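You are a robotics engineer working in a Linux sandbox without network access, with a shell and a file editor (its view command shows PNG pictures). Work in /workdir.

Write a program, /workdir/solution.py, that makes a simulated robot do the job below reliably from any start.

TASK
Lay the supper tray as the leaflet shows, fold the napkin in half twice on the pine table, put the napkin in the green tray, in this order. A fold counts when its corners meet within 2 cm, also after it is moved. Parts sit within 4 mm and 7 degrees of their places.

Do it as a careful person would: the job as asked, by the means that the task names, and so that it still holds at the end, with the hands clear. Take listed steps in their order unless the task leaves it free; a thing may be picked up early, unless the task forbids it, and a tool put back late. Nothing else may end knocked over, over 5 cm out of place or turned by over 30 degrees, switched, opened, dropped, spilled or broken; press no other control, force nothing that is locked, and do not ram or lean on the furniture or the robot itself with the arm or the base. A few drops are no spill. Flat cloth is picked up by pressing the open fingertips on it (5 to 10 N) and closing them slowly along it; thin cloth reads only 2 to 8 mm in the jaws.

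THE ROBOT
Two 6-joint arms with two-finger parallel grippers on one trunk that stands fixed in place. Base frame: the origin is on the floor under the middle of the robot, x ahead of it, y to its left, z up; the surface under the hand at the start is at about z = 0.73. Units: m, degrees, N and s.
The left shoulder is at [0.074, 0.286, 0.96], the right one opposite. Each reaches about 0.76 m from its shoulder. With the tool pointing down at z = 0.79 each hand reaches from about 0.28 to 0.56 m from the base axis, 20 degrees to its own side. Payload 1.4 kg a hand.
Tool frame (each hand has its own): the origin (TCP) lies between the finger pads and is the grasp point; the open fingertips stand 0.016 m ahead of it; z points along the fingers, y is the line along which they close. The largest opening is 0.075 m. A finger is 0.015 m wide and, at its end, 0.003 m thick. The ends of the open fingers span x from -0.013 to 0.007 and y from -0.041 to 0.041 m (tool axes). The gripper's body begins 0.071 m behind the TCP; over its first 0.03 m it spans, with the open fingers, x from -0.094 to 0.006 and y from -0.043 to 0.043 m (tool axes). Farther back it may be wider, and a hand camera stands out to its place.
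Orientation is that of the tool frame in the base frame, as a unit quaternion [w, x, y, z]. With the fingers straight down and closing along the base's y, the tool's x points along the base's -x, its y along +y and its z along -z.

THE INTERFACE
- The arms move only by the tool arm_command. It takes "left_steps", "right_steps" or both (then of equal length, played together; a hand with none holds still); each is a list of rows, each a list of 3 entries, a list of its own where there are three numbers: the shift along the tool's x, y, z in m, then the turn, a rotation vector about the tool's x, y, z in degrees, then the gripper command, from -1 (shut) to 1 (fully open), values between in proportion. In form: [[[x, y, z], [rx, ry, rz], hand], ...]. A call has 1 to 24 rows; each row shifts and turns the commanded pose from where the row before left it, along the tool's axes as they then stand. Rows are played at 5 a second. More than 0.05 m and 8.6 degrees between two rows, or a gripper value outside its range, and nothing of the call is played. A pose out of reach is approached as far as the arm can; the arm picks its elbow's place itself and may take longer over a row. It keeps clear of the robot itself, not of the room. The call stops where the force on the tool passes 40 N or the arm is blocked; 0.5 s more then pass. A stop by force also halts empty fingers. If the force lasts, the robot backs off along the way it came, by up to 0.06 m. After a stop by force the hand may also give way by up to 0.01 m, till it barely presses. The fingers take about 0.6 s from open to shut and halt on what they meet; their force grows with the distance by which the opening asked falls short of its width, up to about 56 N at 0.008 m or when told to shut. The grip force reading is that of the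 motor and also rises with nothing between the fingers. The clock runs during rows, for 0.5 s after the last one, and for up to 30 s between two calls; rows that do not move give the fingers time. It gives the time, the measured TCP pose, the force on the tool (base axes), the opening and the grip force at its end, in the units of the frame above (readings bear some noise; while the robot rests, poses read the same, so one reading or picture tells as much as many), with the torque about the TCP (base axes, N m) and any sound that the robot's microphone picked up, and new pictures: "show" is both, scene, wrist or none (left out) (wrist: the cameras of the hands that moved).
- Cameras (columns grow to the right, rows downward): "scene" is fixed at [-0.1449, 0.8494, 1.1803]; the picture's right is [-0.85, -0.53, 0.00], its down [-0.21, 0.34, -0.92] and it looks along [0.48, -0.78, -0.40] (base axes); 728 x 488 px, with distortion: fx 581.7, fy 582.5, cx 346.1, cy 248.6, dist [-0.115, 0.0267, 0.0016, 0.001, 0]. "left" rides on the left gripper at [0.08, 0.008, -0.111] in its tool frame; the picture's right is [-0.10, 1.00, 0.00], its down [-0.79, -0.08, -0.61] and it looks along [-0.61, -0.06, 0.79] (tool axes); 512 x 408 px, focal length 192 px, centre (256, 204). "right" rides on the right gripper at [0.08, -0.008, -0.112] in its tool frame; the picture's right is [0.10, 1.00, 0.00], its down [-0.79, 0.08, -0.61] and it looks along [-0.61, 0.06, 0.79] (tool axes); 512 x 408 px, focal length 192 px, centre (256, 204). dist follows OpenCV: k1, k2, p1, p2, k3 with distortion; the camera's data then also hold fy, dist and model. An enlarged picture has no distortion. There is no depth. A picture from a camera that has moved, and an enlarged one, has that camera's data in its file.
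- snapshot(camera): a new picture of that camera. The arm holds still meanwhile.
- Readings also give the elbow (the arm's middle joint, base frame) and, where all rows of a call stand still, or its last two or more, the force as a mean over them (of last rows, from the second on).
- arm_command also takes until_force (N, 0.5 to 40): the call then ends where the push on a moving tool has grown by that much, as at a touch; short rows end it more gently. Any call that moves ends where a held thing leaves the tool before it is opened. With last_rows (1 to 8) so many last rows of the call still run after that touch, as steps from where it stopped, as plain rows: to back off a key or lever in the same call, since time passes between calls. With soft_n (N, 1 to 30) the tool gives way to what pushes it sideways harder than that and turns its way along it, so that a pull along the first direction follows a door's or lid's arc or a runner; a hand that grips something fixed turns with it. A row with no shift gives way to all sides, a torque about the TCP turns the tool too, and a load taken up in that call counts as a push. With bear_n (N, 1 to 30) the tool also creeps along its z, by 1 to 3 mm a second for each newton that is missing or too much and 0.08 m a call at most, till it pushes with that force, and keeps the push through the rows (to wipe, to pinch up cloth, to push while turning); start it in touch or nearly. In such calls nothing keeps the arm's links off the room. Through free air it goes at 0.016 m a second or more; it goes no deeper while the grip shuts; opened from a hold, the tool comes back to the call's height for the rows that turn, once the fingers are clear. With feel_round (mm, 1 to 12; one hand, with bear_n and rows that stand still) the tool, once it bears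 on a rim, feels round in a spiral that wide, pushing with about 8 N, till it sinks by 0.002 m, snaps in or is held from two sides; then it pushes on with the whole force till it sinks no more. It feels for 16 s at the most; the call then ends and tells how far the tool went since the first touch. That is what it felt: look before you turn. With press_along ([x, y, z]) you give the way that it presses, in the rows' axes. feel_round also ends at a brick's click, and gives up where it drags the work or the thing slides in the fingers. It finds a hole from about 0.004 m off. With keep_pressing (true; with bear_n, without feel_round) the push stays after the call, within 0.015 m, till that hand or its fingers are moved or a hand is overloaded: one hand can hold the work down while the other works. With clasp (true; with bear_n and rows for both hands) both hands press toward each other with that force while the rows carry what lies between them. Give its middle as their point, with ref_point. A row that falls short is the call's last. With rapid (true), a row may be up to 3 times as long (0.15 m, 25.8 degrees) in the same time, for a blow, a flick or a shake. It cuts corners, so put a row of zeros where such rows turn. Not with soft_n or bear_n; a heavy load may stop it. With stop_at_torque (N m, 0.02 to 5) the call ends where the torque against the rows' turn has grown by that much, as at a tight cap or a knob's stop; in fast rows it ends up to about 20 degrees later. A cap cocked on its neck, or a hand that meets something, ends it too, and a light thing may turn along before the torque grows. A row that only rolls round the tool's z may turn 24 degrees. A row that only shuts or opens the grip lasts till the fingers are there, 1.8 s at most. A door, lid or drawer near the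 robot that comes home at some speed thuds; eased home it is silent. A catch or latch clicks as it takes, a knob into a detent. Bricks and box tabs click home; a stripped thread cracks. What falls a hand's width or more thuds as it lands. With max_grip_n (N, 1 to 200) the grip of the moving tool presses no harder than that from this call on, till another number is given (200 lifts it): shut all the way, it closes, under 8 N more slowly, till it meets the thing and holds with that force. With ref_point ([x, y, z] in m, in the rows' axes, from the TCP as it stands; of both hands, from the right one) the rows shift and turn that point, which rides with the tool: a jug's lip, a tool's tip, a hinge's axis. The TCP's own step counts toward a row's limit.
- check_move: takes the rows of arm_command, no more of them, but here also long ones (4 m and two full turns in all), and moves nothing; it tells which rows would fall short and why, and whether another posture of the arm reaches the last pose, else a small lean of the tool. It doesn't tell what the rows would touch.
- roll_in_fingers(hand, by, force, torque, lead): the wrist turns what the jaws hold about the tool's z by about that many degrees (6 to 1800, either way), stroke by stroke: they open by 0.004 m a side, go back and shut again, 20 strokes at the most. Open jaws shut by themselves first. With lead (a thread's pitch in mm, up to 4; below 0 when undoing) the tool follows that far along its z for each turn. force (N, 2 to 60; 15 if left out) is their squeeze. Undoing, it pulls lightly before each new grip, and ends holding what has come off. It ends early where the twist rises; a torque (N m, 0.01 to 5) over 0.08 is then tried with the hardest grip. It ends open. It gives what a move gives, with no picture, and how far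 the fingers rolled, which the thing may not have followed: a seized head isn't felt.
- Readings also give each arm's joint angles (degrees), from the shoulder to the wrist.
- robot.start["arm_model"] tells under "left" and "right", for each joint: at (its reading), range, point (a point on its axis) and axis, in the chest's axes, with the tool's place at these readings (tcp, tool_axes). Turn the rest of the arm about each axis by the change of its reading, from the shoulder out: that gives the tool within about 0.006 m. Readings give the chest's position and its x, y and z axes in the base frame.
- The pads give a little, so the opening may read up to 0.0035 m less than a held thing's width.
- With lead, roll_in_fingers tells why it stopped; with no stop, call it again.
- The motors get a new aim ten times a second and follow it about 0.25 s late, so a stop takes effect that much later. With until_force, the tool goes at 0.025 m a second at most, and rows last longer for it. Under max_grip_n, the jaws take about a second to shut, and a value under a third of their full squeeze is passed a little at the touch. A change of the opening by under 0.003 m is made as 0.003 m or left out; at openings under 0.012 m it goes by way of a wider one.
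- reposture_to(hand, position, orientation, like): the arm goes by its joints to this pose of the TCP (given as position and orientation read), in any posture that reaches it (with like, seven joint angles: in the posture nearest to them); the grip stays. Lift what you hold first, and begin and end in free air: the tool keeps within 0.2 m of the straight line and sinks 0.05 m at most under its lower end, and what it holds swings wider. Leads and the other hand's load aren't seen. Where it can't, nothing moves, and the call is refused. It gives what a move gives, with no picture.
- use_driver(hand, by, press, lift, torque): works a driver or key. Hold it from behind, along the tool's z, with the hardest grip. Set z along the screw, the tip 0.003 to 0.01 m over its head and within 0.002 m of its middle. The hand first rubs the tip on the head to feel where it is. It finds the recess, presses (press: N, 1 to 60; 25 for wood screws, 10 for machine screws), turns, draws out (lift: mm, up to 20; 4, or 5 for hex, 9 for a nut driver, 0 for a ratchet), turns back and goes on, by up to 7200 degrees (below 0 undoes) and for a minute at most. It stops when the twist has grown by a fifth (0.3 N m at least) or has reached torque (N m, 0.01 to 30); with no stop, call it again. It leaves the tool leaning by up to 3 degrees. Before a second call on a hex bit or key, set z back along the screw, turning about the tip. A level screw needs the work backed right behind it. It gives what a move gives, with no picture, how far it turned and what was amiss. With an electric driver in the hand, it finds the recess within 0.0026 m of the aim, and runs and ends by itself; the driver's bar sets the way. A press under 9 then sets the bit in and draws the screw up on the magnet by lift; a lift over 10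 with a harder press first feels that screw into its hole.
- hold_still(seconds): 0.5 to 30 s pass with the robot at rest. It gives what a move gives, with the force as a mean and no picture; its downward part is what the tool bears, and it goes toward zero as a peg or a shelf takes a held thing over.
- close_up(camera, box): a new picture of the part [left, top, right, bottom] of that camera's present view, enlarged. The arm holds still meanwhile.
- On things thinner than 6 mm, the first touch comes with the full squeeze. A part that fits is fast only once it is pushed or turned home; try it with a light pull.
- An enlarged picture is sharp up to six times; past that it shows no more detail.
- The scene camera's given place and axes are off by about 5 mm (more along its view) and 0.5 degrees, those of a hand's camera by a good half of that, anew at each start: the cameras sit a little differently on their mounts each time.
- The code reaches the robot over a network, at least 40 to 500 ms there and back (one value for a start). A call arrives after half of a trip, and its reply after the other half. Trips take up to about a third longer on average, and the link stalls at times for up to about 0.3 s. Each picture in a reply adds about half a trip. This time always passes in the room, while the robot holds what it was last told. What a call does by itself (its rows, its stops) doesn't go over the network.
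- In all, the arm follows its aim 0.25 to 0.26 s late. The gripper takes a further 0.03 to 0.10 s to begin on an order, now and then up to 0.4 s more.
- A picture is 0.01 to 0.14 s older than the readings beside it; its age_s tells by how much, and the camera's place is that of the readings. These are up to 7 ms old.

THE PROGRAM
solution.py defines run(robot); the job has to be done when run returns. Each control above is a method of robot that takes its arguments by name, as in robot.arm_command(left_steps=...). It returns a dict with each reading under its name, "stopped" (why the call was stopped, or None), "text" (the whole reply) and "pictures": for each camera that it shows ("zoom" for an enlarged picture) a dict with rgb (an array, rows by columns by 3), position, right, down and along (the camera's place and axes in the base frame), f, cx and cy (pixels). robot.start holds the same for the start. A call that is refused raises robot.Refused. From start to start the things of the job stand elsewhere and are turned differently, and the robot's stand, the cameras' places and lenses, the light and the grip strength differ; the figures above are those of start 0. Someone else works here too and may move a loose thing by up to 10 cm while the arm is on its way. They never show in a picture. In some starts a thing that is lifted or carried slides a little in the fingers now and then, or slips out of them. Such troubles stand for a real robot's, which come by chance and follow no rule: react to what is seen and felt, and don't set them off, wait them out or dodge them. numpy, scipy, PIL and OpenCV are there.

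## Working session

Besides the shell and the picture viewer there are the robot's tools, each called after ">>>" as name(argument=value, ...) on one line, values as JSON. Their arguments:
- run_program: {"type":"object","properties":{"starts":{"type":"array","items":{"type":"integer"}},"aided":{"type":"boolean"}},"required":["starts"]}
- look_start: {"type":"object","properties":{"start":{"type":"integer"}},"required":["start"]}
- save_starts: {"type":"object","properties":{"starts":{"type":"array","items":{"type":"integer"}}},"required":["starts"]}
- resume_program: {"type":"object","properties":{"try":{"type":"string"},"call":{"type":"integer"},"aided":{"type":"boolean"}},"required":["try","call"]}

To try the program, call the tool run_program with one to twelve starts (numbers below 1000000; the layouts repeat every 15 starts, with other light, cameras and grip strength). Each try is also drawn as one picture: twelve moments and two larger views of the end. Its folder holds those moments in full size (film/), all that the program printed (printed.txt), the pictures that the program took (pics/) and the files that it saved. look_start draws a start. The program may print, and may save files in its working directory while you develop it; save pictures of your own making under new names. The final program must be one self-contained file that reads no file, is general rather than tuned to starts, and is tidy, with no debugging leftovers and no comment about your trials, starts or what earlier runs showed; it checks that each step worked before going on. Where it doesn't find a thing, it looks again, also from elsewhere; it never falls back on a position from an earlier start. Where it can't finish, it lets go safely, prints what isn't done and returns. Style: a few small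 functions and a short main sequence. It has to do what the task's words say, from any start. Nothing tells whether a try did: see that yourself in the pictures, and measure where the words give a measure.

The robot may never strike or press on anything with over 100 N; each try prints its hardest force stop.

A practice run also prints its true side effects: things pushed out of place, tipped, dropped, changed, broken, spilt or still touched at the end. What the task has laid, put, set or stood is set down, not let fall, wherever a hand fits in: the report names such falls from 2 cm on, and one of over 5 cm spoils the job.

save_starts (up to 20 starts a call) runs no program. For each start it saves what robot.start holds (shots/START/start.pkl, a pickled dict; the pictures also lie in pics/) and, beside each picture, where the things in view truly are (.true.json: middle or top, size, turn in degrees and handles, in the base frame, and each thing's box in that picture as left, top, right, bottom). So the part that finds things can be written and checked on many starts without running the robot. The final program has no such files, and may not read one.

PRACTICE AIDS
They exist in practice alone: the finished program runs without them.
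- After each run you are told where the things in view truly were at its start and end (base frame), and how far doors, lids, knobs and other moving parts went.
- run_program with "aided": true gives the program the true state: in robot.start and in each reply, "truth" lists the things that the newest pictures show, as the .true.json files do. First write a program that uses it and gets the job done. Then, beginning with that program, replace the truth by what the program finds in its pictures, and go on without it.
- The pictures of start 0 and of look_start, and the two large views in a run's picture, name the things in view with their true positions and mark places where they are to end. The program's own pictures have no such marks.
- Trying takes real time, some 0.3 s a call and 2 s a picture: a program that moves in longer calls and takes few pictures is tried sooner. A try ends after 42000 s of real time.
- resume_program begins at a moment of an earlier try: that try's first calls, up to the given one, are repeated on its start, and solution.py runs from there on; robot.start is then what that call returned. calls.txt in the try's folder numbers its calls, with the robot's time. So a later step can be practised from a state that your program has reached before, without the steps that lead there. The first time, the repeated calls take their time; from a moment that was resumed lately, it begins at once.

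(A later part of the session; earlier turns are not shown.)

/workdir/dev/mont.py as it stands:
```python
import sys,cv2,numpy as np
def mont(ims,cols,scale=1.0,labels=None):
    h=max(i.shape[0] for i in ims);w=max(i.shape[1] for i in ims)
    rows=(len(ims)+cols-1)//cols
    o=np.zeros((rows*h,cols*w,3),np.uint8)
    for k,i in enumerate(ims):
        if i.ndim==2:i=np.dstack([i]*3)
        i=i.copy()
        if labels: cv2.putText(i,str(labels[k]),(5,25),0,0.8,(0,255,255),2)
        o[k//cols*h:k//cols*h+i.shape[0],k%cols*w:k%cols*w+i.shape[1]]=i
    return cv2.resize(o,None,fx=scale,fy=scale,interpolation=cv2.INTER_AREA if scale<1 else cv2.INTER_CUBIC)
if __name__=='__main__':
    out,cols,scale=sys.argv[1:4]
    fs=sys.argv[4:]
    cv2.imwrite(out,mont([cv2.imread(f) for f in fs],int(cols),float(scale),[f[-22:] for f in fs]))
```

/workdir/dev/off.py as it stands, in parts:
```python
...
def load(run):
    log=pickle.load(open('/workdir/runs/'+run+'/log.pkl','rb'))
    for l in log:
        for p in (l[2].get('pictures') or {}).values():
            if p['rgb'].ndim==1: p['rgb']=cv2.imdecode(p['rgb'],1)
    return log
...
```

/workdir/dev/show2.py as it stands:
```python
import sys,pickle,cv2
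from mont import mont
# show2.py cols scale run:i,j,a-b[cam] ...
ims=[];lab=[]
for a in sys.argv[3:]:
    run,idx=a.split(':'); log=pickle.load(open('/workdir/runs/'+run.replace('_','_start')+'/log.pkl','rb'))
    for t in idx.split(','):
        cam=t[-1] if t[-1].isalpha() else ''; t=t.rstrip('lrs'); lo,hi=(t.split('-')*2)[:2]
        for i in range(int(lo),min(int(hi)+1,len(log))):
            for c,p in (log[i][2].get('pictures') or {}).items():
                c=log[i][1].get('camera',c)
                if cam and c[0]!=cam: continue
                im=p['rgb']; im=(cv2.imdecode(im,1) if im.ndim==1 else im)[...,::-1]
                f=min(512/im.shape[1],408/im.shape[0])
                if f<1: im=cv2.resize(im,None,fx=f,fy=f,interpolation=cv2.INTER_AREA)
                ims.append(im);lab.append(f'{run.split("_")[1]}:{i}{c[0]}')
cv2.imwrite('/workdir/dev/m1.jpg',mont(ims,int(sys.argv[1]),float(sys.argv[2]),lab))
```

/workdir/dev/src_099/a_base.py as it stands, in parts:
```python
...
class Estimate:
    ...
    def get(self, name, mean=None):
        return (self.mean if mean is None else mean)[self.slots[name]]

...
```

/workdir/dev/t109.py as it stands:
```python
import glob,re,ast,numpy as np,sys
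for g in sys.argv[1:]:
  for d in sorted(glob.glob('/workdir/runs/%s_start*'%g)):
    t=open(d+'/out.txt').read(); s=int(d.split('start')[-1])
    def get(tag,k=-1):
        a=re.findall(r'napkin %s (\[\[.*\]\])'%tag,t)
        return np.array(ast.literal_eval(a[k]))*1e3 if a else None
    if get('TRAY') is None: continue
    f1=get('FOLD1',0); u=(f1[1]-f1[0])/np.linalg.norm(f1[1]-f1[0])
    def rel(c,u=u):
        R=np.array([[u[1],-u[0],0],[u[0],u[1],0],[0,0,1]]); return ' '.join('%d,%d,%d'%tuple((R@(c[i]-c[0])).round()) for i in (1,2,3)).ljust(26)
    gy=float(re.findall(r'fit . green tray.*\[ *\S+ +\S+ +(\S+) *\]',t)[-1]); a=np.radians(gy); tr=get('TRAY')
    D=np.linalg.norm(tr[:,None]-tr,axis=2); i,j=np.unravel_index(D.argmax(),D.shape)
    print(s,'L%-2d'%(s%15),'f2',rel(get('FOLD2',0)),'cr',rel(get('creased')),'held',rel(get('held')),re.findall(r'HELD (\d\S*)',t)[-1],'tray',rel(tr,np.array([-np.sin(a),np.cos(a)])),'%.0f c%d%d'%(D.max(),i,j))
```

>>> run_program(starts=[380,381,382,383,384,385,386,387,388,389,390,394], aided=true)

```text
start 380: the program ran to its end; ended at 602 s after 365 calls; force stops 0; side effects: none; picture: runs/099_start380/film.png
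truly, at the start (base frame, m): rice bowl middle [0.551, -0.182, 0.757], turned -3.0 degrees; relish dish middle [0.693, -0.255, 0.743], turned -23.0 degrees; tea cup middle [0.689, -0.398, 0.759], turned 164.0 degrees; long chopstick middle [0.317, 0.026, 0.747], turned 75.0 degrees; long chopstick middle [0.354, 0.016, 0.747], turned 75.0 degrees; napkin middle [0.565, 0.021, 0.73], its own corners [[0.734, -0.143, 0.731], [0.727, 0.179, 0.731], [0.404, 0.177, 0.731], [0.412, -0.144, 0.731]], 100% lying open; pine table top [0.648, -0.01, 0.73], turned 90.0 degrees; basket top [0.406, 0.296, 0.735], turned -75.0 degrees; chopstick stand middle [0.335, 0.021, 0.736], turned -105.0 degrees; supper tray middle [0.383, -0.285, 0.742], turned -90.0 degrees; green tray middle [0.406, 0.296, 0.745], turned -75.0 degrees
truly, at the end (base frame, m): rice bowl middle [0.407, -0.207, 0.762], turned -1.0 degrees; relish dish middle [0.414, -0.302, 0.748], turned 22.0 degrees; tea cup middle [0.412, -0.377, 0.764], turned 149.0 degrees; long chopstick middle [0.322, -0.282, 0.753], turned 90.0 degrees; long chopstick middle [0.332, -0.286, 0.753], turned 90.0 degrees; napkin middle [0.403, 0.302, 0.738], its own corners [[0.501, 0.243, 0.737], [0.495, 0.243, 0.738], [0.488, 0.249, 0.739], [0.494, 0.246, 0.736]], 27% lying open; pine table top [0.648, -0.01, 0.73], turned 90.0 degrees; basket top [0.406, 0.296, 0.735], turned -75.0 degrees; chopstick stand middle [0.335, 0.021, 0.736], turned -105.0 degrees; green tray middle [0.406, 0.296, 0.745], turned -75.0 degrees; supper tray middle [0.383, -0.285, 0.742], turned -90.0 degrees

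start 381: the program ran to its end; ended at 466 s after 350 calls; force stops 0; side effects: none; picture: runs/099_start381/film.png
truly, at the start (base frame, m): rice bowl middle [0.517, -0.218, 0.757], turned -164.0 degrees; relish dish middle [0.717, -0.376, 0.743], turned 162.0 degrees; tea cup middle [0.495, -0.363, 0.759], turned 15.0 degrees; long chopstick middle [0.286, -0.032, 0.747], turned 96.0 degrees; long chopstick middle [0.324, -0.028, 0.747], turned 96.0 degrees; napkin middle [0.481, -0.026, 0.74], its own corners [[0.608, -0.142, 0.731], [0.602, 0.091, 0.731], [0.378, 0.108, 0.731], [0.386, -0.133, 0.731]], 55% lying open; pine table top [0.598, -0.06, 0.73], turned 90.0 degrees; basket top [0.439, 0.25, 0.735], turned -102.0 degrees; chopstick stand middle [0.305, -0.03, 0.736], turned -84.0 degrees; supper tray middle [0.333, -0.335, 0.742], turned -90.0 degrees; green tray middle [0.439, 0.25, 0.745], turned -102.0 degrees
truly, at the end (base frame, m): rice bowl middle [0.354, -0.257, 0.762], turned -162.0 degrees; relish dish middle [0.364, -0.351, 0.748], turned -135.0 degrees; tea cup middle [0.364, -0.429, 0.764], turned 12.0 degrees; long chopstick middle [0.271, -0.335, 0.753], turned 90.0 degrees; long chopstick middle [0.282, -0.335, 0.753], turned 90.0 degrees; napkin middle [0.434, 0.255, 0.739], its own corners [[0.503, 0.17, 0.737], [0.506, 0.173, 0.737], [0.507, 0.179, 0.738], [0.503, 0.18, 0.736]], 27% lying open; pine table top [0.598, -0.06, 0.73], turned 90.0 degrees; basket top [0.439, 0.25, 0.735], turned -102.0 degrees; chopstick stand middle [0.305, -0.03, 0.736], turned -84.0 degrees; supper tray middle [0.333, -0.335, 0.742], turned -90.0 degrees; green tray middle [0.439, 0.25, 0.745], turned -102.0 degrees

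start 382: the program ran to its end; ended at 488 s after 390 calls; force stops 1, the hardest at 40 N; side effects: none; picture: runs/099_start382/film.png
truly, at the start (base frame, m): rice bowl middle [0.62, -0.2, 0.757], turned -170.0 degrees; relish dish middle [0.544, -0.357, 0.743], turned 109.0 degrees; tea cup middle [0.695, -0.385, 0.759], turned 22.0 degrees; long chopstick middle [0.29, 0.008, 0.747], turned 87.0 degrees; long chopstick middle [0.328, 0.005, 0.747], turned 87.0 degrees; napkin middle [0.507, 0.036, 0.731], its own corners [[0.673, -0.132, 0.731], [0.672, 0.191, 0.731], [0.351, 0.195, 0.735], [0.35, -0.124, 0.731]], 100% lying open; pine table top [0.648, -0.01, 0.73], turned 90.0 degrees; basket top [0.482, 0.301, 0.735], turned -89.0 degrees; chopstick stand middle [0.309, 0.006, 0.736], turned -93.0 degrees; supper tray middle [0.383, -0.285, 0.742], turned -90.0 degrees; green tray middle [0.482, 0.301, 0.745], turned -89.0 degrees
truly, at the end (base frame, m): rice bowl middle [0.404, -0.207, 0.762], turned -167.0 degrees; relish dish middle [0.412, -0.301, 0.748], turned 110.0 degrees; tea cup middle [0.412, -0.378, 0.764], turned 7.0 degrees; long chopstick middle [0.329, -0.283, 0.753], turned 90.0 degrees; long chopstick middle [0.336, -0.283, 0.753], turned 90.0 degrees; napkin middle [0.516, 0.018, 0.73], its own corners [[0.678, -0.154, 0.731], [0.683, 0.169, 0.731], [0.363, 0.181, 0.731], [0.356, -0.139, 0.731]], 100% lying open; pine table top [0.648, -0.01, 0.73], turned 90.0 degrees; basket top [0.482, 0.301, 0.735], turned -89.0 degrees; supper tray middle [0.383, -0.285, 0.742], turned -90.0 degrees; green tray middle [0.482, 0.301, 0.745], turned -89.0 degrees; chopstick stand middle [0.309, 0.006, 0.736],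 turned -93.0 degrees

start 383: the program ran to its end; ended at 452 s after 319 calls; force stops 0; side effects: none; picture: runs/099_start383/film.png
truly, at the start (base frame, m): rice bowl middle [0.533, -0.195, 0.757], turned -135.0 degrees; relish dish middle [0.445, -0.322, 0.743], turned 145.0 degrees; tea cup middle [0.55, -0.338, 0.759], turned -26.0 degrees; long chopstick middle [0.235, 0.055, 0.747], turned 88.0 degrees; long chopstick middle [0.273, 0.053, 0.747], turned 88.0 degrees; napkin middle [0.487, 0.024, 0.731], its own corners [[0.653, -0.145, 0.731], [0.654, 0.178, 0.731], [0.331, 0.186, 0.731], [0.33, -0.137, 0.731]], 100% lying open; pine table top [0.548, -0.01, 0.73], turned 90.0 degrees; basket top [0.354, 0.319, 0.735], turned -100.0 degrees; supper tray middle [0.283, -0.285, 0.742], turned -90.0 degrees; chopstick stand middle [0.254, 0.054, 0.736], turned -92.0 degrees; green tray middle [0.354, 0.319, 0.745], turned -100.0 degrees
truly, at the end (base frame, m): rice bowl middle [0.306, -0.206, 0.762], turned -135.0 degrees; relish dish middle [0.312, -0.302, 0.748], turned 145.0 degrees; tea cup middle [0.313, -0.38, 0.764], turned -25.0 degrees; long chopstick middle [0.222, -0.285, 0.753], turned 90.0 degrees; long chopstick middle [0.232, -0.286, 0.753], turned 90.0 degrees; napkin middle [0.359, 0.327, 0.739], its own corners [[0.434, 0.253, 0.736], [0.426, 0.226, 0.736], [0.444, 0.26, 0.736], [0.402, 0.238, 0.736]], 28% lying open; pine table top [0.548, -0.01, 0.73], turned 90.0 degrees; basket top [0.354, 0.319, 0.735], turned -100.0 degrees; chopstick stand middle [0.254, 0.054, 0.736], turned -92.0 degrees; supper tray middle [0.283, -0.285, 0.742], turned -90.0 degrees; green tray middle [0.354, 0.319, 0.745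], turned -100.0 degrees

start 384: the program ran to its end; ended at 476 s after 325 calls; force stops 0; side effects: none; picture: runs/099_start384/film.png
truly, at the start (base frame, m): rice bowl middle [0.616, -0.17, 0.757], turned 131.0 degrees; relish dish middle [0.693, -0.307, 0.743], turned 80.0 degrees; tea cup middle [0.561, -0.358, 0.759], turned -165.0 degrees; long chopstick middle [0.319, 0.01, 0.747], turned 93.0 degrees; long chopstick middle [0.357, 0.012, 0.747], turned 93.0 degrees; napkin middle [0.54, 0.046, 0.732], its own corners [[0.688, -0.137, 0.731], [0.719, 0.184, 0.731], [0.404, 0.191, 0.768], [0.368, -0.093, 0.734]], 100% lying open; pine table top [0.648, -0.01, 0.73], turned 90.0 degrees; basket top [0.452, 0.296, 0.735], turned -90.0 degrees; chopstick stand middle [0.338, 0.011, 0.736], turned -87.0 degrees; supper tray middle [0.383, -0.285, 0.742], turned -90.0 degrees; green tray middle [0.452, 0.296, 0.745], turned -90.0 degrees
truly, at the end (base frame, m): rice bowl middle [0.406, -0.206, 0.762], turned 135.0 degrees; relish dish middle [0.413, -0.302, 0.748], turned 171.0 degrees; tea cup middle [0.412, -0.379, 0.764], turned -164.0 degrees; long chopstick middle [0.322, -0.283, 0.753], turned 90.0 degrees; long chopstick middle [0.332, -0.284, 0.753], turned 90.0 degrees; napkin middle [0.448, 0.305, 0.738], its own corners [[0.529, 0.224, 0.737], [0.525, 0.227, 0.738], [0.521, 0.236, 0.739], [0.526, 0.232, 0.736]], 27% lying open; pine table top [0.648, -0.01, 0.73], turned 90.0 degrees; basket top [0.452, 0.296, 0.735], turned -90.0 degrees; chopstick stand middle [0.338, 0.011, 0.736], turned -87.0 degrees; supper tray middle [0.383, -0.285, 0.742], turned -90.0 degrees; green tray middle [0.452, 0.296, 0.745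], turned -90.0 degrees

start 385: the program ran to its end; ended at 564 s after 387 calls; force stops 0; side effects: none; picture: runs/099_start385/film.png
truly, at the start (base frame, m): rice bowl middle [0.601, -0.277, 0.757], turned 127.0 degrees; relish dish middle [0.547, -0.458, 0.743], turned 118.0 degrees; tea cup middle [0.65, -0.457, 0.759], turned 7.0 degrees; long chopstick middle [0.338, -0.084, 0.747], turned 94.0 degrees; long chopstick middle [0.376, -0.081, 0.747], turned 94.0 degrees; napkin middle [0.521, -0.045, 0.735], its own corners [[0.669, -0.227, 0.731], [0.698, 0.095, 0.731], [0.385, 0.123, 0.751], [0.356, -0.188, 0.741]], 100% lying open; pine table top [0.648, -0.11, 0.73], turned 90.0 degrees; basket top [0.413, 0.197, 0.735], turned -92.0 degrees; chopstick stand middle [0.357, -0.082, 0.736], turned -86.0 degrees; supper tray middle [0.383, -0.385, 0.742], turned -90.0 degrees; green tray middle [0.413, 0.197, 0.745], turned -92.0 degrees
truly, at the end (base frame, m): rice bowl middle [0.406, -0.307, 0.762], turned 133.0 degrees; relish dish middle [0.414, -0.405, 0.748], turned 103.0 degrees; tea cup middle [0.414, -0.481, 0.764], turned -8.0 degrees; long chopstick middle [0.321, -0.384, 0.753], turned 90.0 degrees; long chopstick middle [0.331, -0.386, 0.753], turned 91.0 degrees; napkin middle [0.406, 0.206, 0.738], its own corners [[0.483, 0.123, 0.737], [0.478, 0.125, 0.738], [0.478, 0.131, 0.739], [0.481, 0.13, 0.736]], 27% lying open; pine table top [0.648, -0.11, 0.73], turned 90.0 degrees; basket top [0.412, 0.197, 0.735], turned -92.0 degrees; chopstick stand middle [0.357, -0.082, 0.736], turned -86.0 degrees; green tray middle [0.412, 0.197, 0.745], turned -92.0 degrees; supper tray middle [0.383, -0.385,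 0.742], turned -90.0 degrees

start 386: the program ran to its end; ended at 467 s after 318 calls; force stops 0; side effects: none; picture: runs/099_start386/film.png
truly, at the start (base frame, m): rice bowl middle [0.57, -0.18, 0.757], turned -69.0 degrees; relish dish middle [0.514, -0.416, 0.743], turned 4.0 degrees; tea cup middle [0.516, -0.33, 0.759], turned -162.0 degrees; long chopstick middle [0.223, 0.01, 0.747], turned 101.0 degrees; long chopstick middle [0.26, 0.017, 0.747], turned 101.0 degrees; napkin middle [0.452, 0.048, 0.73], its own corners [[0.608, -0.129, 0.731], [0.627, 0.193, 0.731], [0.305, 0.218, 0.731], [0.286, -0.104, 0.731]], 100% lying open; pine table top [0.548, -0.01, 0.73], turned 90.0 degrees; basket top [0.296, 0.334, 0.735], turned -92.0 degrees; supper tray middle [0.283, -0.285, 0.742], turned -90.0 degrees; chopstick stand middle [0.242, 0.013, 0.736], turned -79.0 degrees; green tray middle [0.296, 0.334, 0.745], turned -92.0 degrees
truly, at the end (base frame, m): rice bowl middle [0.306, -0.206, 0.762], turned -66.0 degrees; relish dish middle [0.312, -0.302, 0.748], turned -56.0 degrees; tea cup middle [0.312, -0.379, 0.764], turned -162.0 degrees; long chopstick middle [0.221, -0.285, 0.753], turned 90.0 degrees; long chopstick middle [0.231, -0.284, 0.753], turned 90.0 degrees; napkin middle [0.294, 0.34, 0.738], its own corners [[0.374, 0.257, 0.737], [0.367, 0.258, 0.738], [0.363, 0.266, 0.739], [0.372, 0.265, 0.736]], 27% lying open; pine table top [0.548, -0.01, 0.73], turned 90.0 degrees; basket top [0.296, 0.334, 0.735], turned -92.0 degrees; chopstick stand middle [0.242, 0.013, 0.736], turned -79.0 degrees; green tray middle [0.296, 0.334, 0.745], turned -92.0 degrees; supper tray middle [0.283, -0.285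, 0.742], turned -90.0 degrees

start 387: the program ran to its end; ended at 428 s after 319 calls; force stops 0; side effects: none; picture: runs/099_start387/film.png
truly, at the start (base frame, m): rice bowl middle [0.494, -0.279, 0.757], turned 98.0 degrees; relish dish middle [0.625, -0.34, 0.743], turned -23.0 degrees; tea cup middle [0.429, -0.463, 0.759], turned -127.0 degrees; long chopstick middle [0.204, -0.093, 0.747], turned 101.0 degrees; long chopstick middle [0.241, -0.086, 0.747], turned 101.0 degrees; napkin middle [0.46, -0.045, 0.733], its own corners [[0.608, -0.227, 0.731], [0.638, 0.094, 0.731], [0.33, 0.125, 0.761], [0.288, -0.188, 0.731]], 100% lying open; pine table top [0.548, -0.11, 0.73], turned 90.0 degrees; basket top [0.413, 0.203, 0.735], turned -70.0 degrees; chopstick stand middle [0.222, -0.09, 0.736], turned -79.0 degrees; supper tray middle [0.283, -0.385, 0.742], turned -90.0 degrees; green tray middle [0.413, 0.203, 0.745], turned -70.0 degrees
truly, at the end (base frame, m): rice bowl middle [0.306, -0.307, 0.762], turned 98.0 degrees; relish dish middle [0.314, -0.404, 0.748], turned -83.0 degrees; tea cup middle [0.315, -0.478, 0.764], turned -127.0 degrees; long chopstick middle [0.22, -0.385, 0.753], turned 89.0 degrees; long chopstick middle [0.233, -0.386, 0.753], turned 89.0 degrees; napkin middle [0.409, 0.207, 0.738], its own corners [[0.513, 0.162, 0.737], [0.511, 0.163, 0.738], [0.506, 0.171, 0.739], [0.507, 0.165, 0.736]], 27% lying open; pine table top [0.548, -0.11, 0.73], turned 90.0 degrees; basket top [0.413, 0.203, 0.735], turned -70.0 degrees; supper tray middle [0.283, -0.385, 0.742], turned -90.0 degrees; chopstick stand middle [0.222, -0.09, 0.736], turned -79.0 degrees; green tray middle [0.413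, 0.203, 0.745], turned -70.0 degrees

start 388: the program ran to its end; ended at 424 s after 360 calls; force stops 0; side effects: none; picture: runs/099_start388/film.png
truly, at the start (base frame, m): rice bowl middle [0.527, -0.175, 0.757], turned 95.0 degrees; relish dish middle [0.569, -0.304, 0.743], turned 71.0 degrees; tea cup middle [0.519, -0.417, 0.759], turned -30.0 degrees; long chopstick middle [0.225, 0.083, 0.747], turned 114.0 degrees; long chopstick middle [0.26, 0.098, 0.747], turned 114.0 degrees; napkin middle [0.453, 0.034, 0.731], its own corners [[0.646, -0.102, 0.731], [0.589, 0.216, 0.731], [0.271, 0.164, 0.731], [0.328, -0.147, 0.741]], 100% lying open; pine table top [0.548, -0.01, 0.73], turned 90.0 degrees; basket top [0.353, 0.321, 0.735], turned -91.0 degrees; chopstick stand middle [0.242, 0.091, 0.736], turned -66.0 degrees; supper tray middle [0.283, -0.285, 0.742], turned -90.0 degrees; green tray middle [0.353, 0.321, 0.745], turned -91.0 degrees; supper tray leaflet middle [0.79, -0.188, 0.863], turned -101.0 degrees
truly, at the end (base frame, m): rice bowl middle [0.306, -0.206, 0.762], turned 96.0 degrees; relish dish middle [0.313, -0.301, 0.748], turned 87.0 degrees; tea cup middle [0.313, -0.378, 0.764], turned -29.0 degrees; long chopstick middle [0.222, -0.283, 0.753], turned 90.0 degrees; long chopstick middle [0.234, -0.282, 0.753], turned 90.0 degrees; napkin middle [0.356, 0.325, 0.738], its own corners [[0.44, 0.247, 0.736], [0.433, 0.248, 0.737], [0.432, 0.26, 0.739], [0.439, 0.26, 0.736]], 27% lying open; pine table top [0.548, -0.01, 0.73], turned 90.0 degrees; basket top [0.353, 0.321, 0.735], turned -91.0 degrees; chopstick stand middle [0.242, 0.091, 0.736], turned -66.0 degrees; supper tray middle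 [0.283, -0.285, 0.742], turned -90.0 degrees; green tray middle [0.353, 0.321, 0.745], turned -91.0 degrees

start 389: the program ran to its end; ended at 409 s after 327 calls; force stops 0; side effects: none; picture: runs/099_start389/film.png
truly, at the start (base frame, m): rice bowl middle [0.632, -0.486, 0.757], turned 58.0 degrees; relish dish middle [0.623, -0.267, 0.743], turned 57.0 degrees; tea cup middle [0.487, -0.494, 0.759], turned -146.0 degrees; long chopstick middle [0.266, -0.039, 0.747], turned 115.0 degrees; long chopstick middle [0.301, -0.023, 0.747], turned 115.0 degrees; napkin middle [0.518, -0.054, 0.731], its own corners [[0.684, -0.222, 0.731], [0.684, 0.1, 0.731], [0.365, 0.099, 0.753], [0.362, -0.216, 0.731]], 100% lying open; pine table top [0.598, -0.11, 0.73], turned 90.0 degrees; basket top [0.373, 0.207, 0.735], turned -82.0 degrees; chopstick stand middle [0.284, -0.031, 0.736], turned -65.0 degrees; supper tray middle [0.333, -0.385, 0.742], turned -90.0 degrees; green tray middle [0.373, 0.207, 0.745], turned -82.0 degrees
truly, at the end (base frame, m): rice bowl middle [0.354, -0.308, 0.762], turned 11.0 degrees; relish dish middle [0.362, -0.402, 0.748], turned -17.0 degrees; tea cup middle [0.363, -0.479, 0.764], turned -161.0 degrees; long chopstick middle [0.272, -0.385, 0.753], turned 90.0 degrees; long chopstick middle [0.282, -0.387, 0.753], turned 90.0 degrees; napkin middle [0.367, 0.213, 0.738], its own corners [[0.463, 0.149, 0.736], [0.463, 0.154, 0.738], [0.446, 0.157, 0.739], [0.455, 0.159, 0.736]], 27% lying open; pine table top [0.598, -0.11, 0.73], turned 90.0 degrees; basket top [0.373, 0.207, 0.735], turned -82.0 degrees; chopstick stand middle [0.284, -0.031, 0.736], turned -65.0 degrees; supper tray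 middle [0.333, -0.385, 0.742], turned -90.0 degrees; green tray middle [0.373, 0.207, 0.745], turned -82.0 degrees

start 390: the program ran to its end; ended at 155 s after 139 calls; force stops 1, the hardest at 42 N; side effects: none; picture: runs/099_start390/film.png
truly, at the start (base frame, m): rice bowl middle [0.555, -0.229, 0.757], turned 175.0 degrees; relish dish middle [0.62, -0.396, 0.743], turned 120.0 degrees; tea cup middle [0.498, -0.352, 0.759], turned 41.0 degrees; long chopstick middle [0.271, 0.068, 0.747], turned 75.0 degrees; long chopstick middle [0.308, 0.058, 0.747], turned 75.0 degrees; napkin middle [0.53, 0.02, 0.73], its own corners [[0.693, -0.151, 0.731], [0.698, 0.172, 0.731], [0.376, 0.184, 0.731], [0.37, -0.138, 0.731]], 100% lying open; pine table top [0.598, -0.01, 0.73], turned 90.0 degrees; basket top [0.486, 0.309, 0.735], turned -77.0 degrees; chopstick stand middle [0.29, 0.063, 0.736], turned -105.0 degrees; supper tray middle [0.333, -0.285, 0.742], turned -90.0 degrees; green tray middle [0.486, 0.309, 0.745], turned -77.0 degrees
truly, at the end (base frame, m): rice bowl middle [0.356, -0.207, 0.762], turned 175.0 degrees; relish dish middle [0.361, -0.304, 0.748], turned -164.0 degrees; tea cup middle [0.768, -0.397, 0.756], turned 1.0 degrees; long chopstick middle [0.271, 0.068, 0.747], turned 75.0 degrees; long chopstick middle [0.308, 0.058, 0.747], turned 75.0 degrees; napkin middle [0.53, 0.02, 0.73], its own corners [[0.693, -0.151, 0.731], [0.698, 0.172, 0.731], [0.376, 0.184, 0.731], [0.37, -0.138, 0.731]], 100% lying open; pine table top [0.598, -0.01, 0.73], turned 90.0 degrees; basket top [0.486, 0.309, 0.735], turned -77.0 degrees; supper tray middle [0.333, -0.285, 0.742], turned -90.0 degrees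; green tray middle [0.486, 0.309, 0.745], turned -77.0 degrees; chopstick stand middle [0.29, 0.063, 0.736], turned -105.0 degrees

start 394: the program ran to its end; ended at 470 s after 376 calls; force stops 0; side effects: none; picture: runs/099_start394/film.png
truly, at the start (base frame, m): rice bowl middle [0.593, -0.245, 0.757], turned -170.0 degrees; relish dish middle [0.555, -0.375, 0.743], turned 107.0 degrees; tea cup middle [0.656, -0.368, 0.759], turned 129.0 degrees; long chopstick middle [0.318, -0.061, 0.747], turned 112.0 degrees; long chopstick middle [0.354, -0.047, 0.747], turned 112.0 degrees; napkin middle [0.572, -0.002, 0.731], its own corners [[0.726, -0.18, 0.731], [0.748, 0.142, 0.731], [0.426, 0.169, 0.735], [0.405, -0.153, 0.731]], 100% lying open; pine table top [0.648, -0.06, 0.73], turned 90.0 degrees; basket top [0.424, 0.273, 0.735], turned -80.0 degrees; supper tray middle [0.383, -0.335, 0.742], turned -90.0 degrees; chopstick stand middle [0.336, -0.054, 0.736], turned -68.0 degrees; green tray middle [0.424, 0.273, 0.745], turned -80.0 degrees
truly, at the end (base frame, m): rice bowl middle [0.405, -0.257, 0.762], turned -169.0 degrees; relish dish middle [0.414, -0.354, 0.748], turned 108.0 degrees; tea cup middle [0.412, -0.429, 0.764], turned 115.0 degrees; long chopstick middle [0.32, -0.333, 0.753], turned 90.0 degrees; long chopstick middle [0.331, -0.333, 0.753], turned 90.0 degrees; napkin middle [0.421, 0.273, 0.738], its own corners [[0.511, 0.205, 0.736], [0.507, 0.204, 0.738], [0.506, 0.216, 0.739], [0.504, 0.21, 0.736]], 27% lying open; pine table top [0.648, -0.06, 0.73], turned 90.0 degrees; basket top [0.427, 0.268, 0.735], turned -79.0 degrees; chopstick stand middle [0.336, -0.054, 0.736], turned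 -68.0 degrees; green tray middle [0.427, 0.268, 0.745], turned -79.0 degrees; supper tray middle [0.382, -0.335, 0.742], turned -90.0 degrees
```

```bash
cd /workdir/dev; python3 nap.py 099 | grep 'Trying\|Not done\|=='; python3 t109.py 099; grep -n "tea cup" ../runs/099_start390/out.txt | cut -c1-170 | head -70
```

```text
== 380 layout 5
      Trying the relish dish again: the relish dish is no longer there
== 381 layout 6
      Trying the relish dish again: a move was stopped: stopped in row 11 (right hand): the held thing left the tool; the comm
      Trying the tea cup again: the tea cup is no longer there
== 382 layout 7
      Trying the second chopstick again: the fingers did not get round the second chopstick
      Trying the first chopstick again: the fingers missed the first chopstick
      Trying the first chopstick again: the fingers missed the first chopstick
      Trying the first chopstick again: the fingers did not get round the first chopstick
      Trying the first chopstick again: the fingers did not get round the first chopstick
      Trying the first chopstick again: the fingers did not get round the first chopstick
      Trying the first chopstick again: a move was stopped: stopped in row 2 (right hand): the force on the tool passed its li
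      Trying the first chopstick again: the fingers did not get round the first chopstick
      Not done: laying the tray, the first fold, the second fold, putting the napkin in the green tray (the first chopstick is
== 383 layout 8
== 384 layout 9
== 385 layout 10
      Trying the first fold again: the napkin is rucked
== 386 layout 11
== 387 layout 12
== 388 layout 13
== 389 layout 14
      Trying the rice bowl again: the rice bowl is no longer there
== 390 layout 0
      Trying the relish dish again: a move was stopped: stopped in row 6 (right hand): the force on the tool passed its limit 
      Trying the tea cup again: the tea cup is no longer there
      Not done: laying the tray, the first fold, the second fold, putting the napkin in the green tray (the tea cup was not fo
== 394 layout 4
380 L5  f2 -8,-8,0 -17,-4,1 -6,4,-1   cr -7,-2,1 -14,7,2 -6,5,-1    held -7,-1,1 -14,9,2 -6,5,-1    2.4 tray -6,2,1 -11,9,2 -6,5,-1     14 c02
381 L6  f2 -4,-10,0 -2,-1,1 0,11,0    cr 2,-1,1 3,5,2 0,11,0        held 2,-1,1 4,6,2 0,11,0        2.2 tray 2,4,0 2,10,1 -2,10,-1      10 c03
383 L8  f2 -1,-27,0 -1,-6,3 -28,-30,0 cr -3,-27,0 5,3,1 -28,-28,0   held -3,-28,0 5,2,1 -28,-29,0   7.4 tray -3,-28,0 9,9,0 -29,-21,0   47 c23
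384 L9  f2 -4,-7,1 -9,4,4 -2,10,0     cr -4,-1,2 -9,10,4 -2,9,0     held -5,1,2 -8,12,4 -1,10,0     2.4 tray -4,3,1 -8,12,2 -3,8,-1     15 c02
385 L10 f2 -8,-10,-1 -8,-1,2 -2,5,-1  cr -5,0,2 -5,6,3 -2,6,0       held -5,1,1 -5,9,3 -2,6,0       2.2 tray -5,2,1 -5,8,2 -2,7,-1      10 c02
386 L11 f2 -7,-6,1 -10,4,3 -2,7,0     cr -7,-2,2 -10,8,3 -2,7,0     held -8,-3,2 -11,7,3 -3,7,0     2.4 tray -7,1,1 -11,9,2 -2,8,-1     14 c02
387 L12 f2 0,-2,0 -2,8,2 -4,3,-1      cr 0,-1,1 -2,10,2 -4,4,-1     held 0,-2,0 -2,9,2 -4,3,-1      1.9 tray -2,2,1 -4,11,2 -5,5,-1     12 c02
388 L13 f2 -6,-7,0 -8,3,3 0,10,0      cr -6,-3,1 -7,9,3 1,10,0      held -6,-3,1 -7,9,3 1,10,0      2.2 tray -7,1,1 -8,13,3 -1,13,0     16 c02
389 L14 f2 -2,-8,1 -21,1,8 -7,12,0    cr 0,-1,1 -17,7,9 -7,12,0     held 0,0,1 -17,8,8 -7,12,0      2.2 tray 1,5,2 -16,10,3 -7,11,0     19 c02
394 L4  f2 -5,-9,-1 -8,0,4 -6,5,-1    cr -5,-3,1 -7,6,2 -6,5,-1     held -5,-1,1 -4,13,2 -6,6,-1    2.4 tray -4,0,2 -3,12,3 -6,6,0      12 c02
56:   spot tea cup 0.71 0.11 [ 0.502 -0.352]
58:   fit r tea cup 75 75 75 0.09 arm [0.  0.  0.1] [-0. -0.  0.] at [ 0.5008 -0.3513  0.7299] [0.1 0.2 0. ]
218:   off tea cup [134.5  26.1  -5.1] 0.3
220:   plan tea cup 1.7 tilt 10 spins -90 -90
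226:Trying the tea cup again: the tea cup is no longer there
232:   spot tea cup 0.32 0.37 [ 0.69  -0.378]
237:   spot tea cup 0.31 0.61 [0.608 0.054]
241:   spot tea cup 0.42 0.7 [ 0.72  -0.382]
243:   fit r tea cup 74 18 9 1.0 arm [0.  0.  0.1] [-0. -0.  0.] at [ 0.7148 -0.3811  0.73  ] [-0.  -0.1 -0. ]
244:   fit r tea cup 74 18 10 0.95 arm [0.  0.  0.1] [-0.  0.  0.] at [ 0.7148 -0.3811  0.73  ] [-0.  -0.1  0. ]
250:   spot tea cup 0.26 0.11 [ 0.586 -0.102]
255:   spot tea cup 0.28 0.35 [0.58  0.044]
260:   spot tea cup 0.33 0.75 [ 0.746 -0.388]
266:   spot tea cup 0.38 0.71 [ 0.742 -0.386]
268:   fit r tea cup 73 18 17 0.36 arm [ 0.1 -0.   0. ] [0. 0. 0.] at [ 0.7379 -0.3849  0.73  ] [-0.1  0.1  0. ]
269:   fit r tea cup 73 18 17 0.36 arm [ 0.1 -0.   0. ] [0. 0. 0.] at [ 0.7379 -0.3849  0.73  ] [-0.1  0.1  0. ]
275:   spot tea cup 0.28 0.63 [0.378 0.05 ]
276:Not done: laying the tray, the first fold, the second fold, putting the napkin in the green tray (the tea cup was not found)
```

View /workdir/runs/099_start390/film.png

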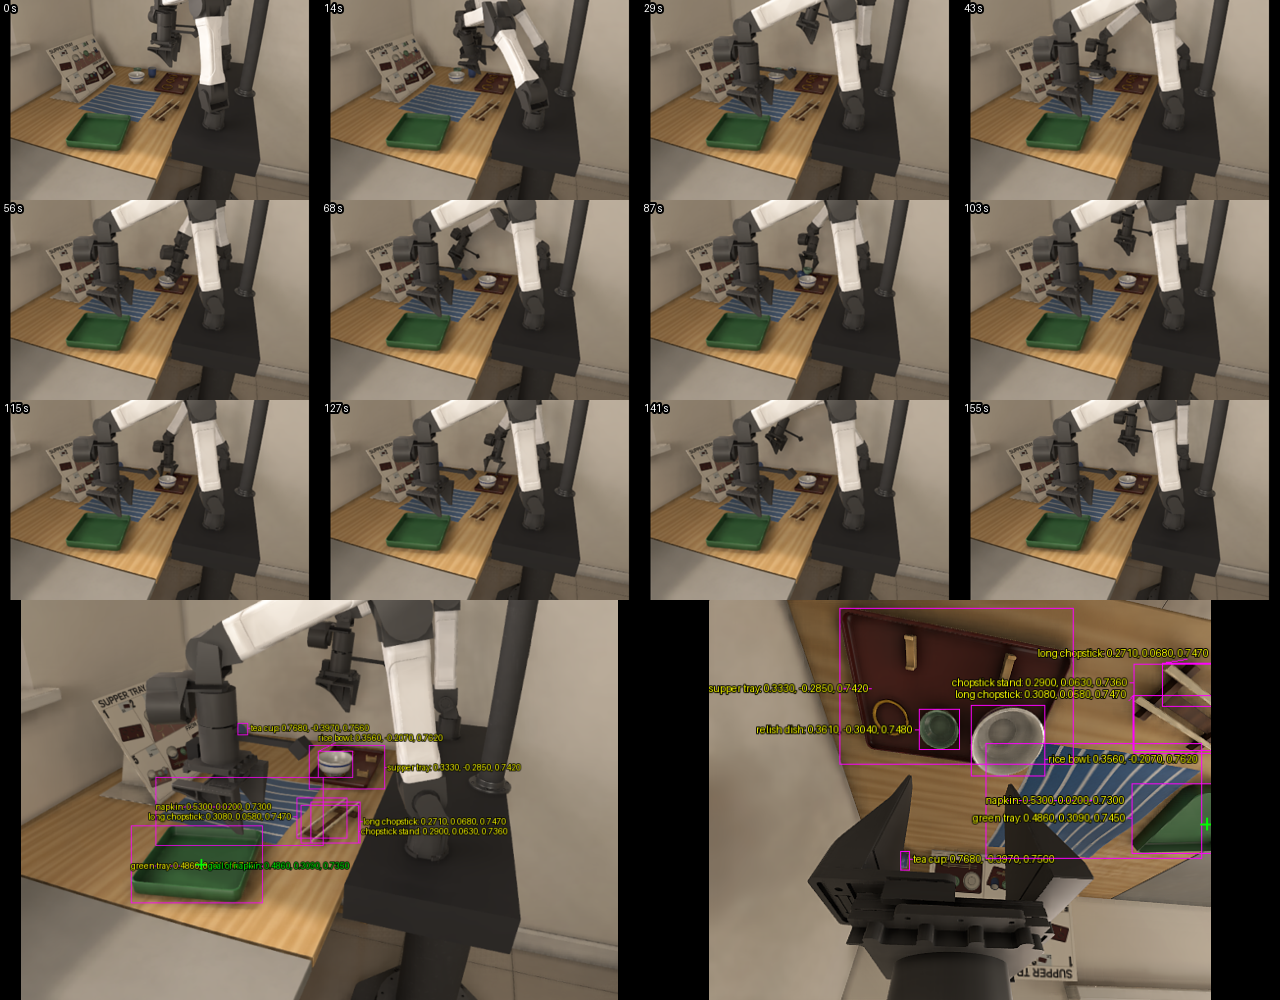

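```bash
cd /workdir/dev; sed -n 118,165p ../runs/099_start390/out.txt | cut -c1-230; python3 - <<'EOF'
import pickle
log=pickle.load(open('/workdir/runs/099_start390/log.pkl','rb'))
last=None
for i,l in enumerate(log):
    for t in l[2].get('truth') or []:
        if t['name'] in('tea cup','relish dish'):
            k=(t['name'],tuple(t.get('middle')))
            if last is None: last={}
            if last.get(k[0])!=k[1]: print(i,k); last[k[0]]=k[1]
EOF
```

```text
#48 t=66.1   r16 [ 0.62  -0.396  0.81 ] F[-0.6, -0.3, 1.9] o=74.8 g=0
#49 snapshot {'camera': 'right'}
#50 close_up {'camera': 'right', 'box': [205, 68, 319, 164]}
   fit r relish dish 48 48 48 0.09 arm [-0.3 -0.1 -0.9] [-0.  0. -0.] at [ 0.6255 -0.3969  0.7301] [ 0.2 -0.   0. ]
#51 t=68.1   r5 [ 0.619 -0.396  0.779] F[-3.8, 0.5, 0.4] o=74.8 g=0
   steer [-1.  -0.7 -1.7]
#52 close_up {'camera': 'right', 'box': [195, 110, 316, 196]}
   fit r relish dish 48 48 48 0.05 arm [0. 0. 0.] [-0.  0.  0.] at [ 0.6251 -0.3972  0.7301] [ 0.1 -0.1  0. ]
#53 t=69.4   r3 [ 0.62  -0.396  0.764] F[0.0, 0.6, 0.1] o=74.8 g=0
   steer [ 1.1 -0.1  1.5]
#54 t=70.4   r2 [ 0.619 -0.395  0.75 ] F[0.0, 0.7, -0.1] o=74.8 g=0
   steer [-0.2  0.6 -0.2]
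#55 snapshot {'camera': 'right'}
   ERR relish dish est-true [-0.1 -2.3  0.4] true-place [257.  -93.   -5.2] tilt 0.1 0 yaw -0.1 120.0
#56 t=72.6 {'max_grip_n': 30}  r4 [ 0.619 -0.395  0.749] F[-2.3, 0.7, 0.0] o=55.4 g=26
   way 0.045 0.5 -0.08 0.012
#60 t=74.7   r6 [ 0.615 -0.395  0.783] F[2.1, -0.5, -2.0] o=55.4 g=26
#61 t=78.5   r16 [ 0.38  -0.297  0.813] F[-0.1, 1.2, 3.4] o=55.4 g=26
#62 snapshot {'camera': 'right'}
   fit r tray 135 107 104 0.22 arm [3.  3.2 0.1] [ 0.1 -0.6  0.2] at [ 0.338  -0.2847  0.73  ] [0.  0.  0.2]
   fit r green tray 17 15 15 0.24 arm [-0.1 -0.3  0.1] [ 0.3 -0.1  0. ] at [0.4871 0.3128 0.73  ] [ 0.   0.  12.9]
#63 close_up {'camera': 'right', 'box': [187, 144, 323, 225]}
   fit r relish dish 46 20 20 0.18 arm [-0.1 -0.1  0. ] [ 0. -0. -0.] at [ 0.3895 -0.2946  0.7931] [ 1.2 -4.   0.2]
   fit r relish dish 46 21 21 0.18 arm [-0.1 -0.1  0. ] [ 0. -0. -0.] at [ 0.3895 -0.2946  0.7931] [ 1.2 -4.   0.2]
   ERR relish dish est-true [ 2.2 -0.9 -1.9] true-place [18.   8.  59.8] tilt 4.9 4 yaw -0.1 -165.0
#64 t=80.9   r7 [ 0.378 -0.297  0.807] F[-3.6, 0.0, 24.2] o=55.0 g=27
   steer [18.8  6.5 31.8]
#65 t=82.7  stopped in row 6 (right hand): the force on the tool passed its limit at 42 N (the readings are from after the stop); the commanded pose is now the measured one r7 [ 0.38  -0.289  0.811] F[-1.1, 0.0, 2.3] o=55.0 g=26
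   steer [20.9 13.6 40.5]
Trying the relish dish again: a move was stopped: stopped in row 6 (right hand): the force on the tool passed its limit at 42 N (the readings are from after the stop); the commanded pose is now the measured one
#66 t=87.2 {'bear_n': 3}  r20 [ 0.377 -0.29   0.807] F[-1.5, 1.0, 4.8] o=55.0 g=26
#67 t=91.8 {'bear_n': 3}  r20 [ 0.375 -0.289  0.806] F[-1.1, 1.2, 3.5] o=55.0 g=26
#68 t=96.4 {'bear_n': 3}  r20 [ 0.372 -0.286  0.804] F[-1.7, 1.8, 5.2] o=55.0 g=26
#69 t=97.6   r2 [ 0.376 -0.288  0.799] F[0.1, 0.4, 0.9] o=66.9 g=0
#70 t=99.4   r6 [ 0.378 -0.288  0.854] F[1.2, 0.7, 0.1] o=66.9 g=0
   way 0 0.5 0.0 0.012
#72 t=102.8   r13 [ 0.362 -0.287  0.925] F[1.6, 0.0, -0.3] o=74.8 g=0
#73 snapshot {'camera': 'right'}
   fit r tray 128 127 127 0.11 arm [-0.8  0.5 -0.2] [-0.1  0.1  0.1] at [ 0.3381 -0.2847  0.73  ] [0.  0.  0.3]
   fit r green tray 13 13 13 0.1 arm [-0.3 -0.5  0.1] [ 0.1 -0.1 -0. ] at [0.4869 0.3127 0.73  ] [ 0.   0.  12.9]
   spot relish dish 0.8 0.62 [ 0.398 -0.284]
#74 close_up {'camera': 'right', 'box': [227, 93, 292, 159]}
   fit r relish dish 48 47 38 0.36 arm [ 0.   0.  -0.1] [ 0.  0. -0.] at [ 0.3988 -0.2855  0.7321] [-1.6 -2.4 -0. ]
   off relish dish [30.8 16.9 -3. ] 2.9
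#75 t=104.3   r2 [ 0.362 -0.287  0.925] F[0.9, 1.1, -0.5] o=74.8 g=0
   plan relish dish 1.48 tilt 0 spins -90 -90
   way 0 0.5 0.0 0.012
#79 t=108.5   r15 [ 0.391 -0.283  0.804] F[0.0, -0.5, 0.8] o=74.8 g=0Traceback (most recent call last):
  File "<stdin>", line 7, in <module>
TypeError: 'NoneType' object is not iterable
```

```bash
cd /workdir/dev; python3 - <<'EOF'
import pickle
log=pickle.load(open('/workdir/runs/099_start390/log.pkl','rb'))
last={}
for i,l in enumerate(log):
    for t in l[2].get('truth') or []:
        if t['name'] in('tea cup',) and t.get('middle'):
            k=(t['name'],tuple(t.get('middle')))
            if last.get(k[0])!=k[1]: print(i,k); last[k[0]]=k[1]
EOF
python3 show2.py 4 0.9 099_390:49,55,62,63,73; sed -n 60,118p ../runs/099_start390/out.txt | grep -v "steer\|snapshot\|close_up" | cut -c1-150
```

```text
#13 t=34.1   r2 [ 0.468 -0.277  0.926] F[0.0, 0.8, -0.6] o=29.9 g=0
   plan rice bowl 1.46 tilt 0 spins 75 75
   way 0 0.5 0.0 0.012
#17 t=40.1   r12 [ 0.512 -0.224  0.838] F[2.5, 0.5, -0.2] o=29.9 g=0
   fit r tray 115 115 115 0.19 arm [ 0.8 -1.8  0.7] [-0.3  0.  -0.1] at [ 0.3363 -0.2839  0.73  ] [0.  0.  0.2]
   fit r rice bowl 44 44 44 0.09 arm [ 0.1  0.  -0.9] [-0.   0.2 -0. ] at [ 0.558  -0.228   0.7304] [ 0.1 -0.1 -0. ]
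#20 t=41.9   r4 [ 0.509 -0.221  0.815] F[1.0, 0.7, -0.1] o=29.9 g=0
   fit r rice bowl 42 41 41 0.03 arm [ 0. -0. -0.] [ 0. -0. -0.] at [ 0.5575 -0.2277  0.7304] [-0.1  0.1 -0. ]
#22 t=43.2   r3 [ 0.509 -0.222  0.795] F[1.0, 1.0, 0.3] o=29.9 g=0
#23 t=44.2   r2 [ 0.508 -0.221  0.784] F[0.1, -0.2, 0.4] o=29.9 g=0
   ERR rice bowl est-true [-0.6 -0.5  0.7] true-place [199.5 -22.   -5.2] tilt 0.1 0 yaw -0.2 175.0
#25 t=46.4 {'max_grip_n': 30}  r4 [ 0.509 -0.222  0.783] F[-2.0, -0.5, 1.1] o=5.5 g=28
   way 0.026 0.5 0.0 0.012
#27 t=47.8   r4 [ 0.504 -0.224  0.799] F[-0.5, 0.3, -2.6] o=5.5 g=28
#28 t=50.5   r10 [ 0.309 -0.202  0.814] F[2.6, 1.1, -2.1] o=5.5 g=28
   fit r tray 145 97 89 0.18 arm [ 0.7 -1.  -0.2] [ 0.   0.1 -0.1] at [ 0.3361 -0.2838  0.73  ] [0.  0.  0.1]
   fit r rice bowl 84 80 77 0.17 arm [ 1.6 -0.8  0. ] [ 0. -0.  0.] at [ 0.3553 -0.2052  0.7588] [0.6 2.2 0.2]
   ERR rice bowl est-true [-0.2 -1.  -1. ] true-place [-3.5  2.  24.8] tilt 2.3 2 yaw 0.0 175.0
#31 t=51.8   r2 [ 0.313 -0.202  0.811] F[-0.3, 0.6, -1.0] o=5.5 g=27
#32 t=52.8   r2 [ 0.312 -0.202  0.803] F[0.8, -0.3, 0.1] o=5.5 g=28
   fit r tray 84 84 82 0.1 arm [0.1 0.7 0.6] [-0.   0.1  0.1] at [ 0.3378 -0.2846  0.73  ] [0.  0.  0.2]
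   fit r rice bowl 83 80 76 0.17 arm [ 0.1 -0.1 -0. ] [ 0. -0. -0.] at [ 0.3615 -0.2048  0.751 ] [ 0.1 -0.1  0.3]
   ERR rice bowl est-true [-0.3 -0.2 -0.8] true-place [ 1.5  2.  16.8] tilt 0.2 1 yaw 0.2 175.0
#35 t=53.9   r1 [ 0.309 -0.204  0.797] F[-1.9, -1.6, -0.9] o=5.5 g=28
#36 t=54.7   r1 [ 0.312 -0.203  0.794] F[1.2, 0.0, -0.5] o=5.5 g=28
#37 t=55.4   r1 [ 0.312 -0.203  0.79 ] F[-0.8, -0.7, -0.5] o=5.5 g=28
#38 t=56.2   r1 [ 0.311 -0.203  0.787] F[0.3, -0.6, -0.5] o=5.5 g=28
   ERR rice bowl est-true [ 0.7  1.8 15.2] true-place [ 0.5 -0.   0.8] tilt 0.2 1 yaw 0.2 175.0
#40 t=57.5   r2 [ 0.313 -0.203  0.787] F[0.1, -0.2, 0.7] o=19.8 g=0
#41 t=59.7   r8 [ 0.312 -0.204  0.836] F[1.1, 0.3, -1.9] o=19.8 g=0
   fit r tray 89 89 89 0.1 arm [ 0.3 -0.1  0.2] [-0.  0. -0.] at [ 0.3379 -0.2847  0.73  ] [0.  0.  0.2]
   fit r rice bowl 41 40 40 0.08 arm [ 0.  0. -0.] [-0. -0.  0.] at [ 0.3599 -0.2074  0.7355] [0.4 0.3 0.2]
   off rice bowl [-0.3 -0.8  0.5] 0.5
   off relish dish [254.6 -94.1  -5. ] 0.1
#44 t=61.4   r2 [ 0.312 -0.204  0.836] F[-0.3, -0.3, -1.1] o=74.8 g=0
   plan relish dish 2.76 tilt 30 spins 15 90
   way 0 0.5 0.0 0.012
#48 t=66.1   r16 [ 0.62  -0.396  0.81 ] F[-0.6, -0.3, 1.9] o=74.8 g=0
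```

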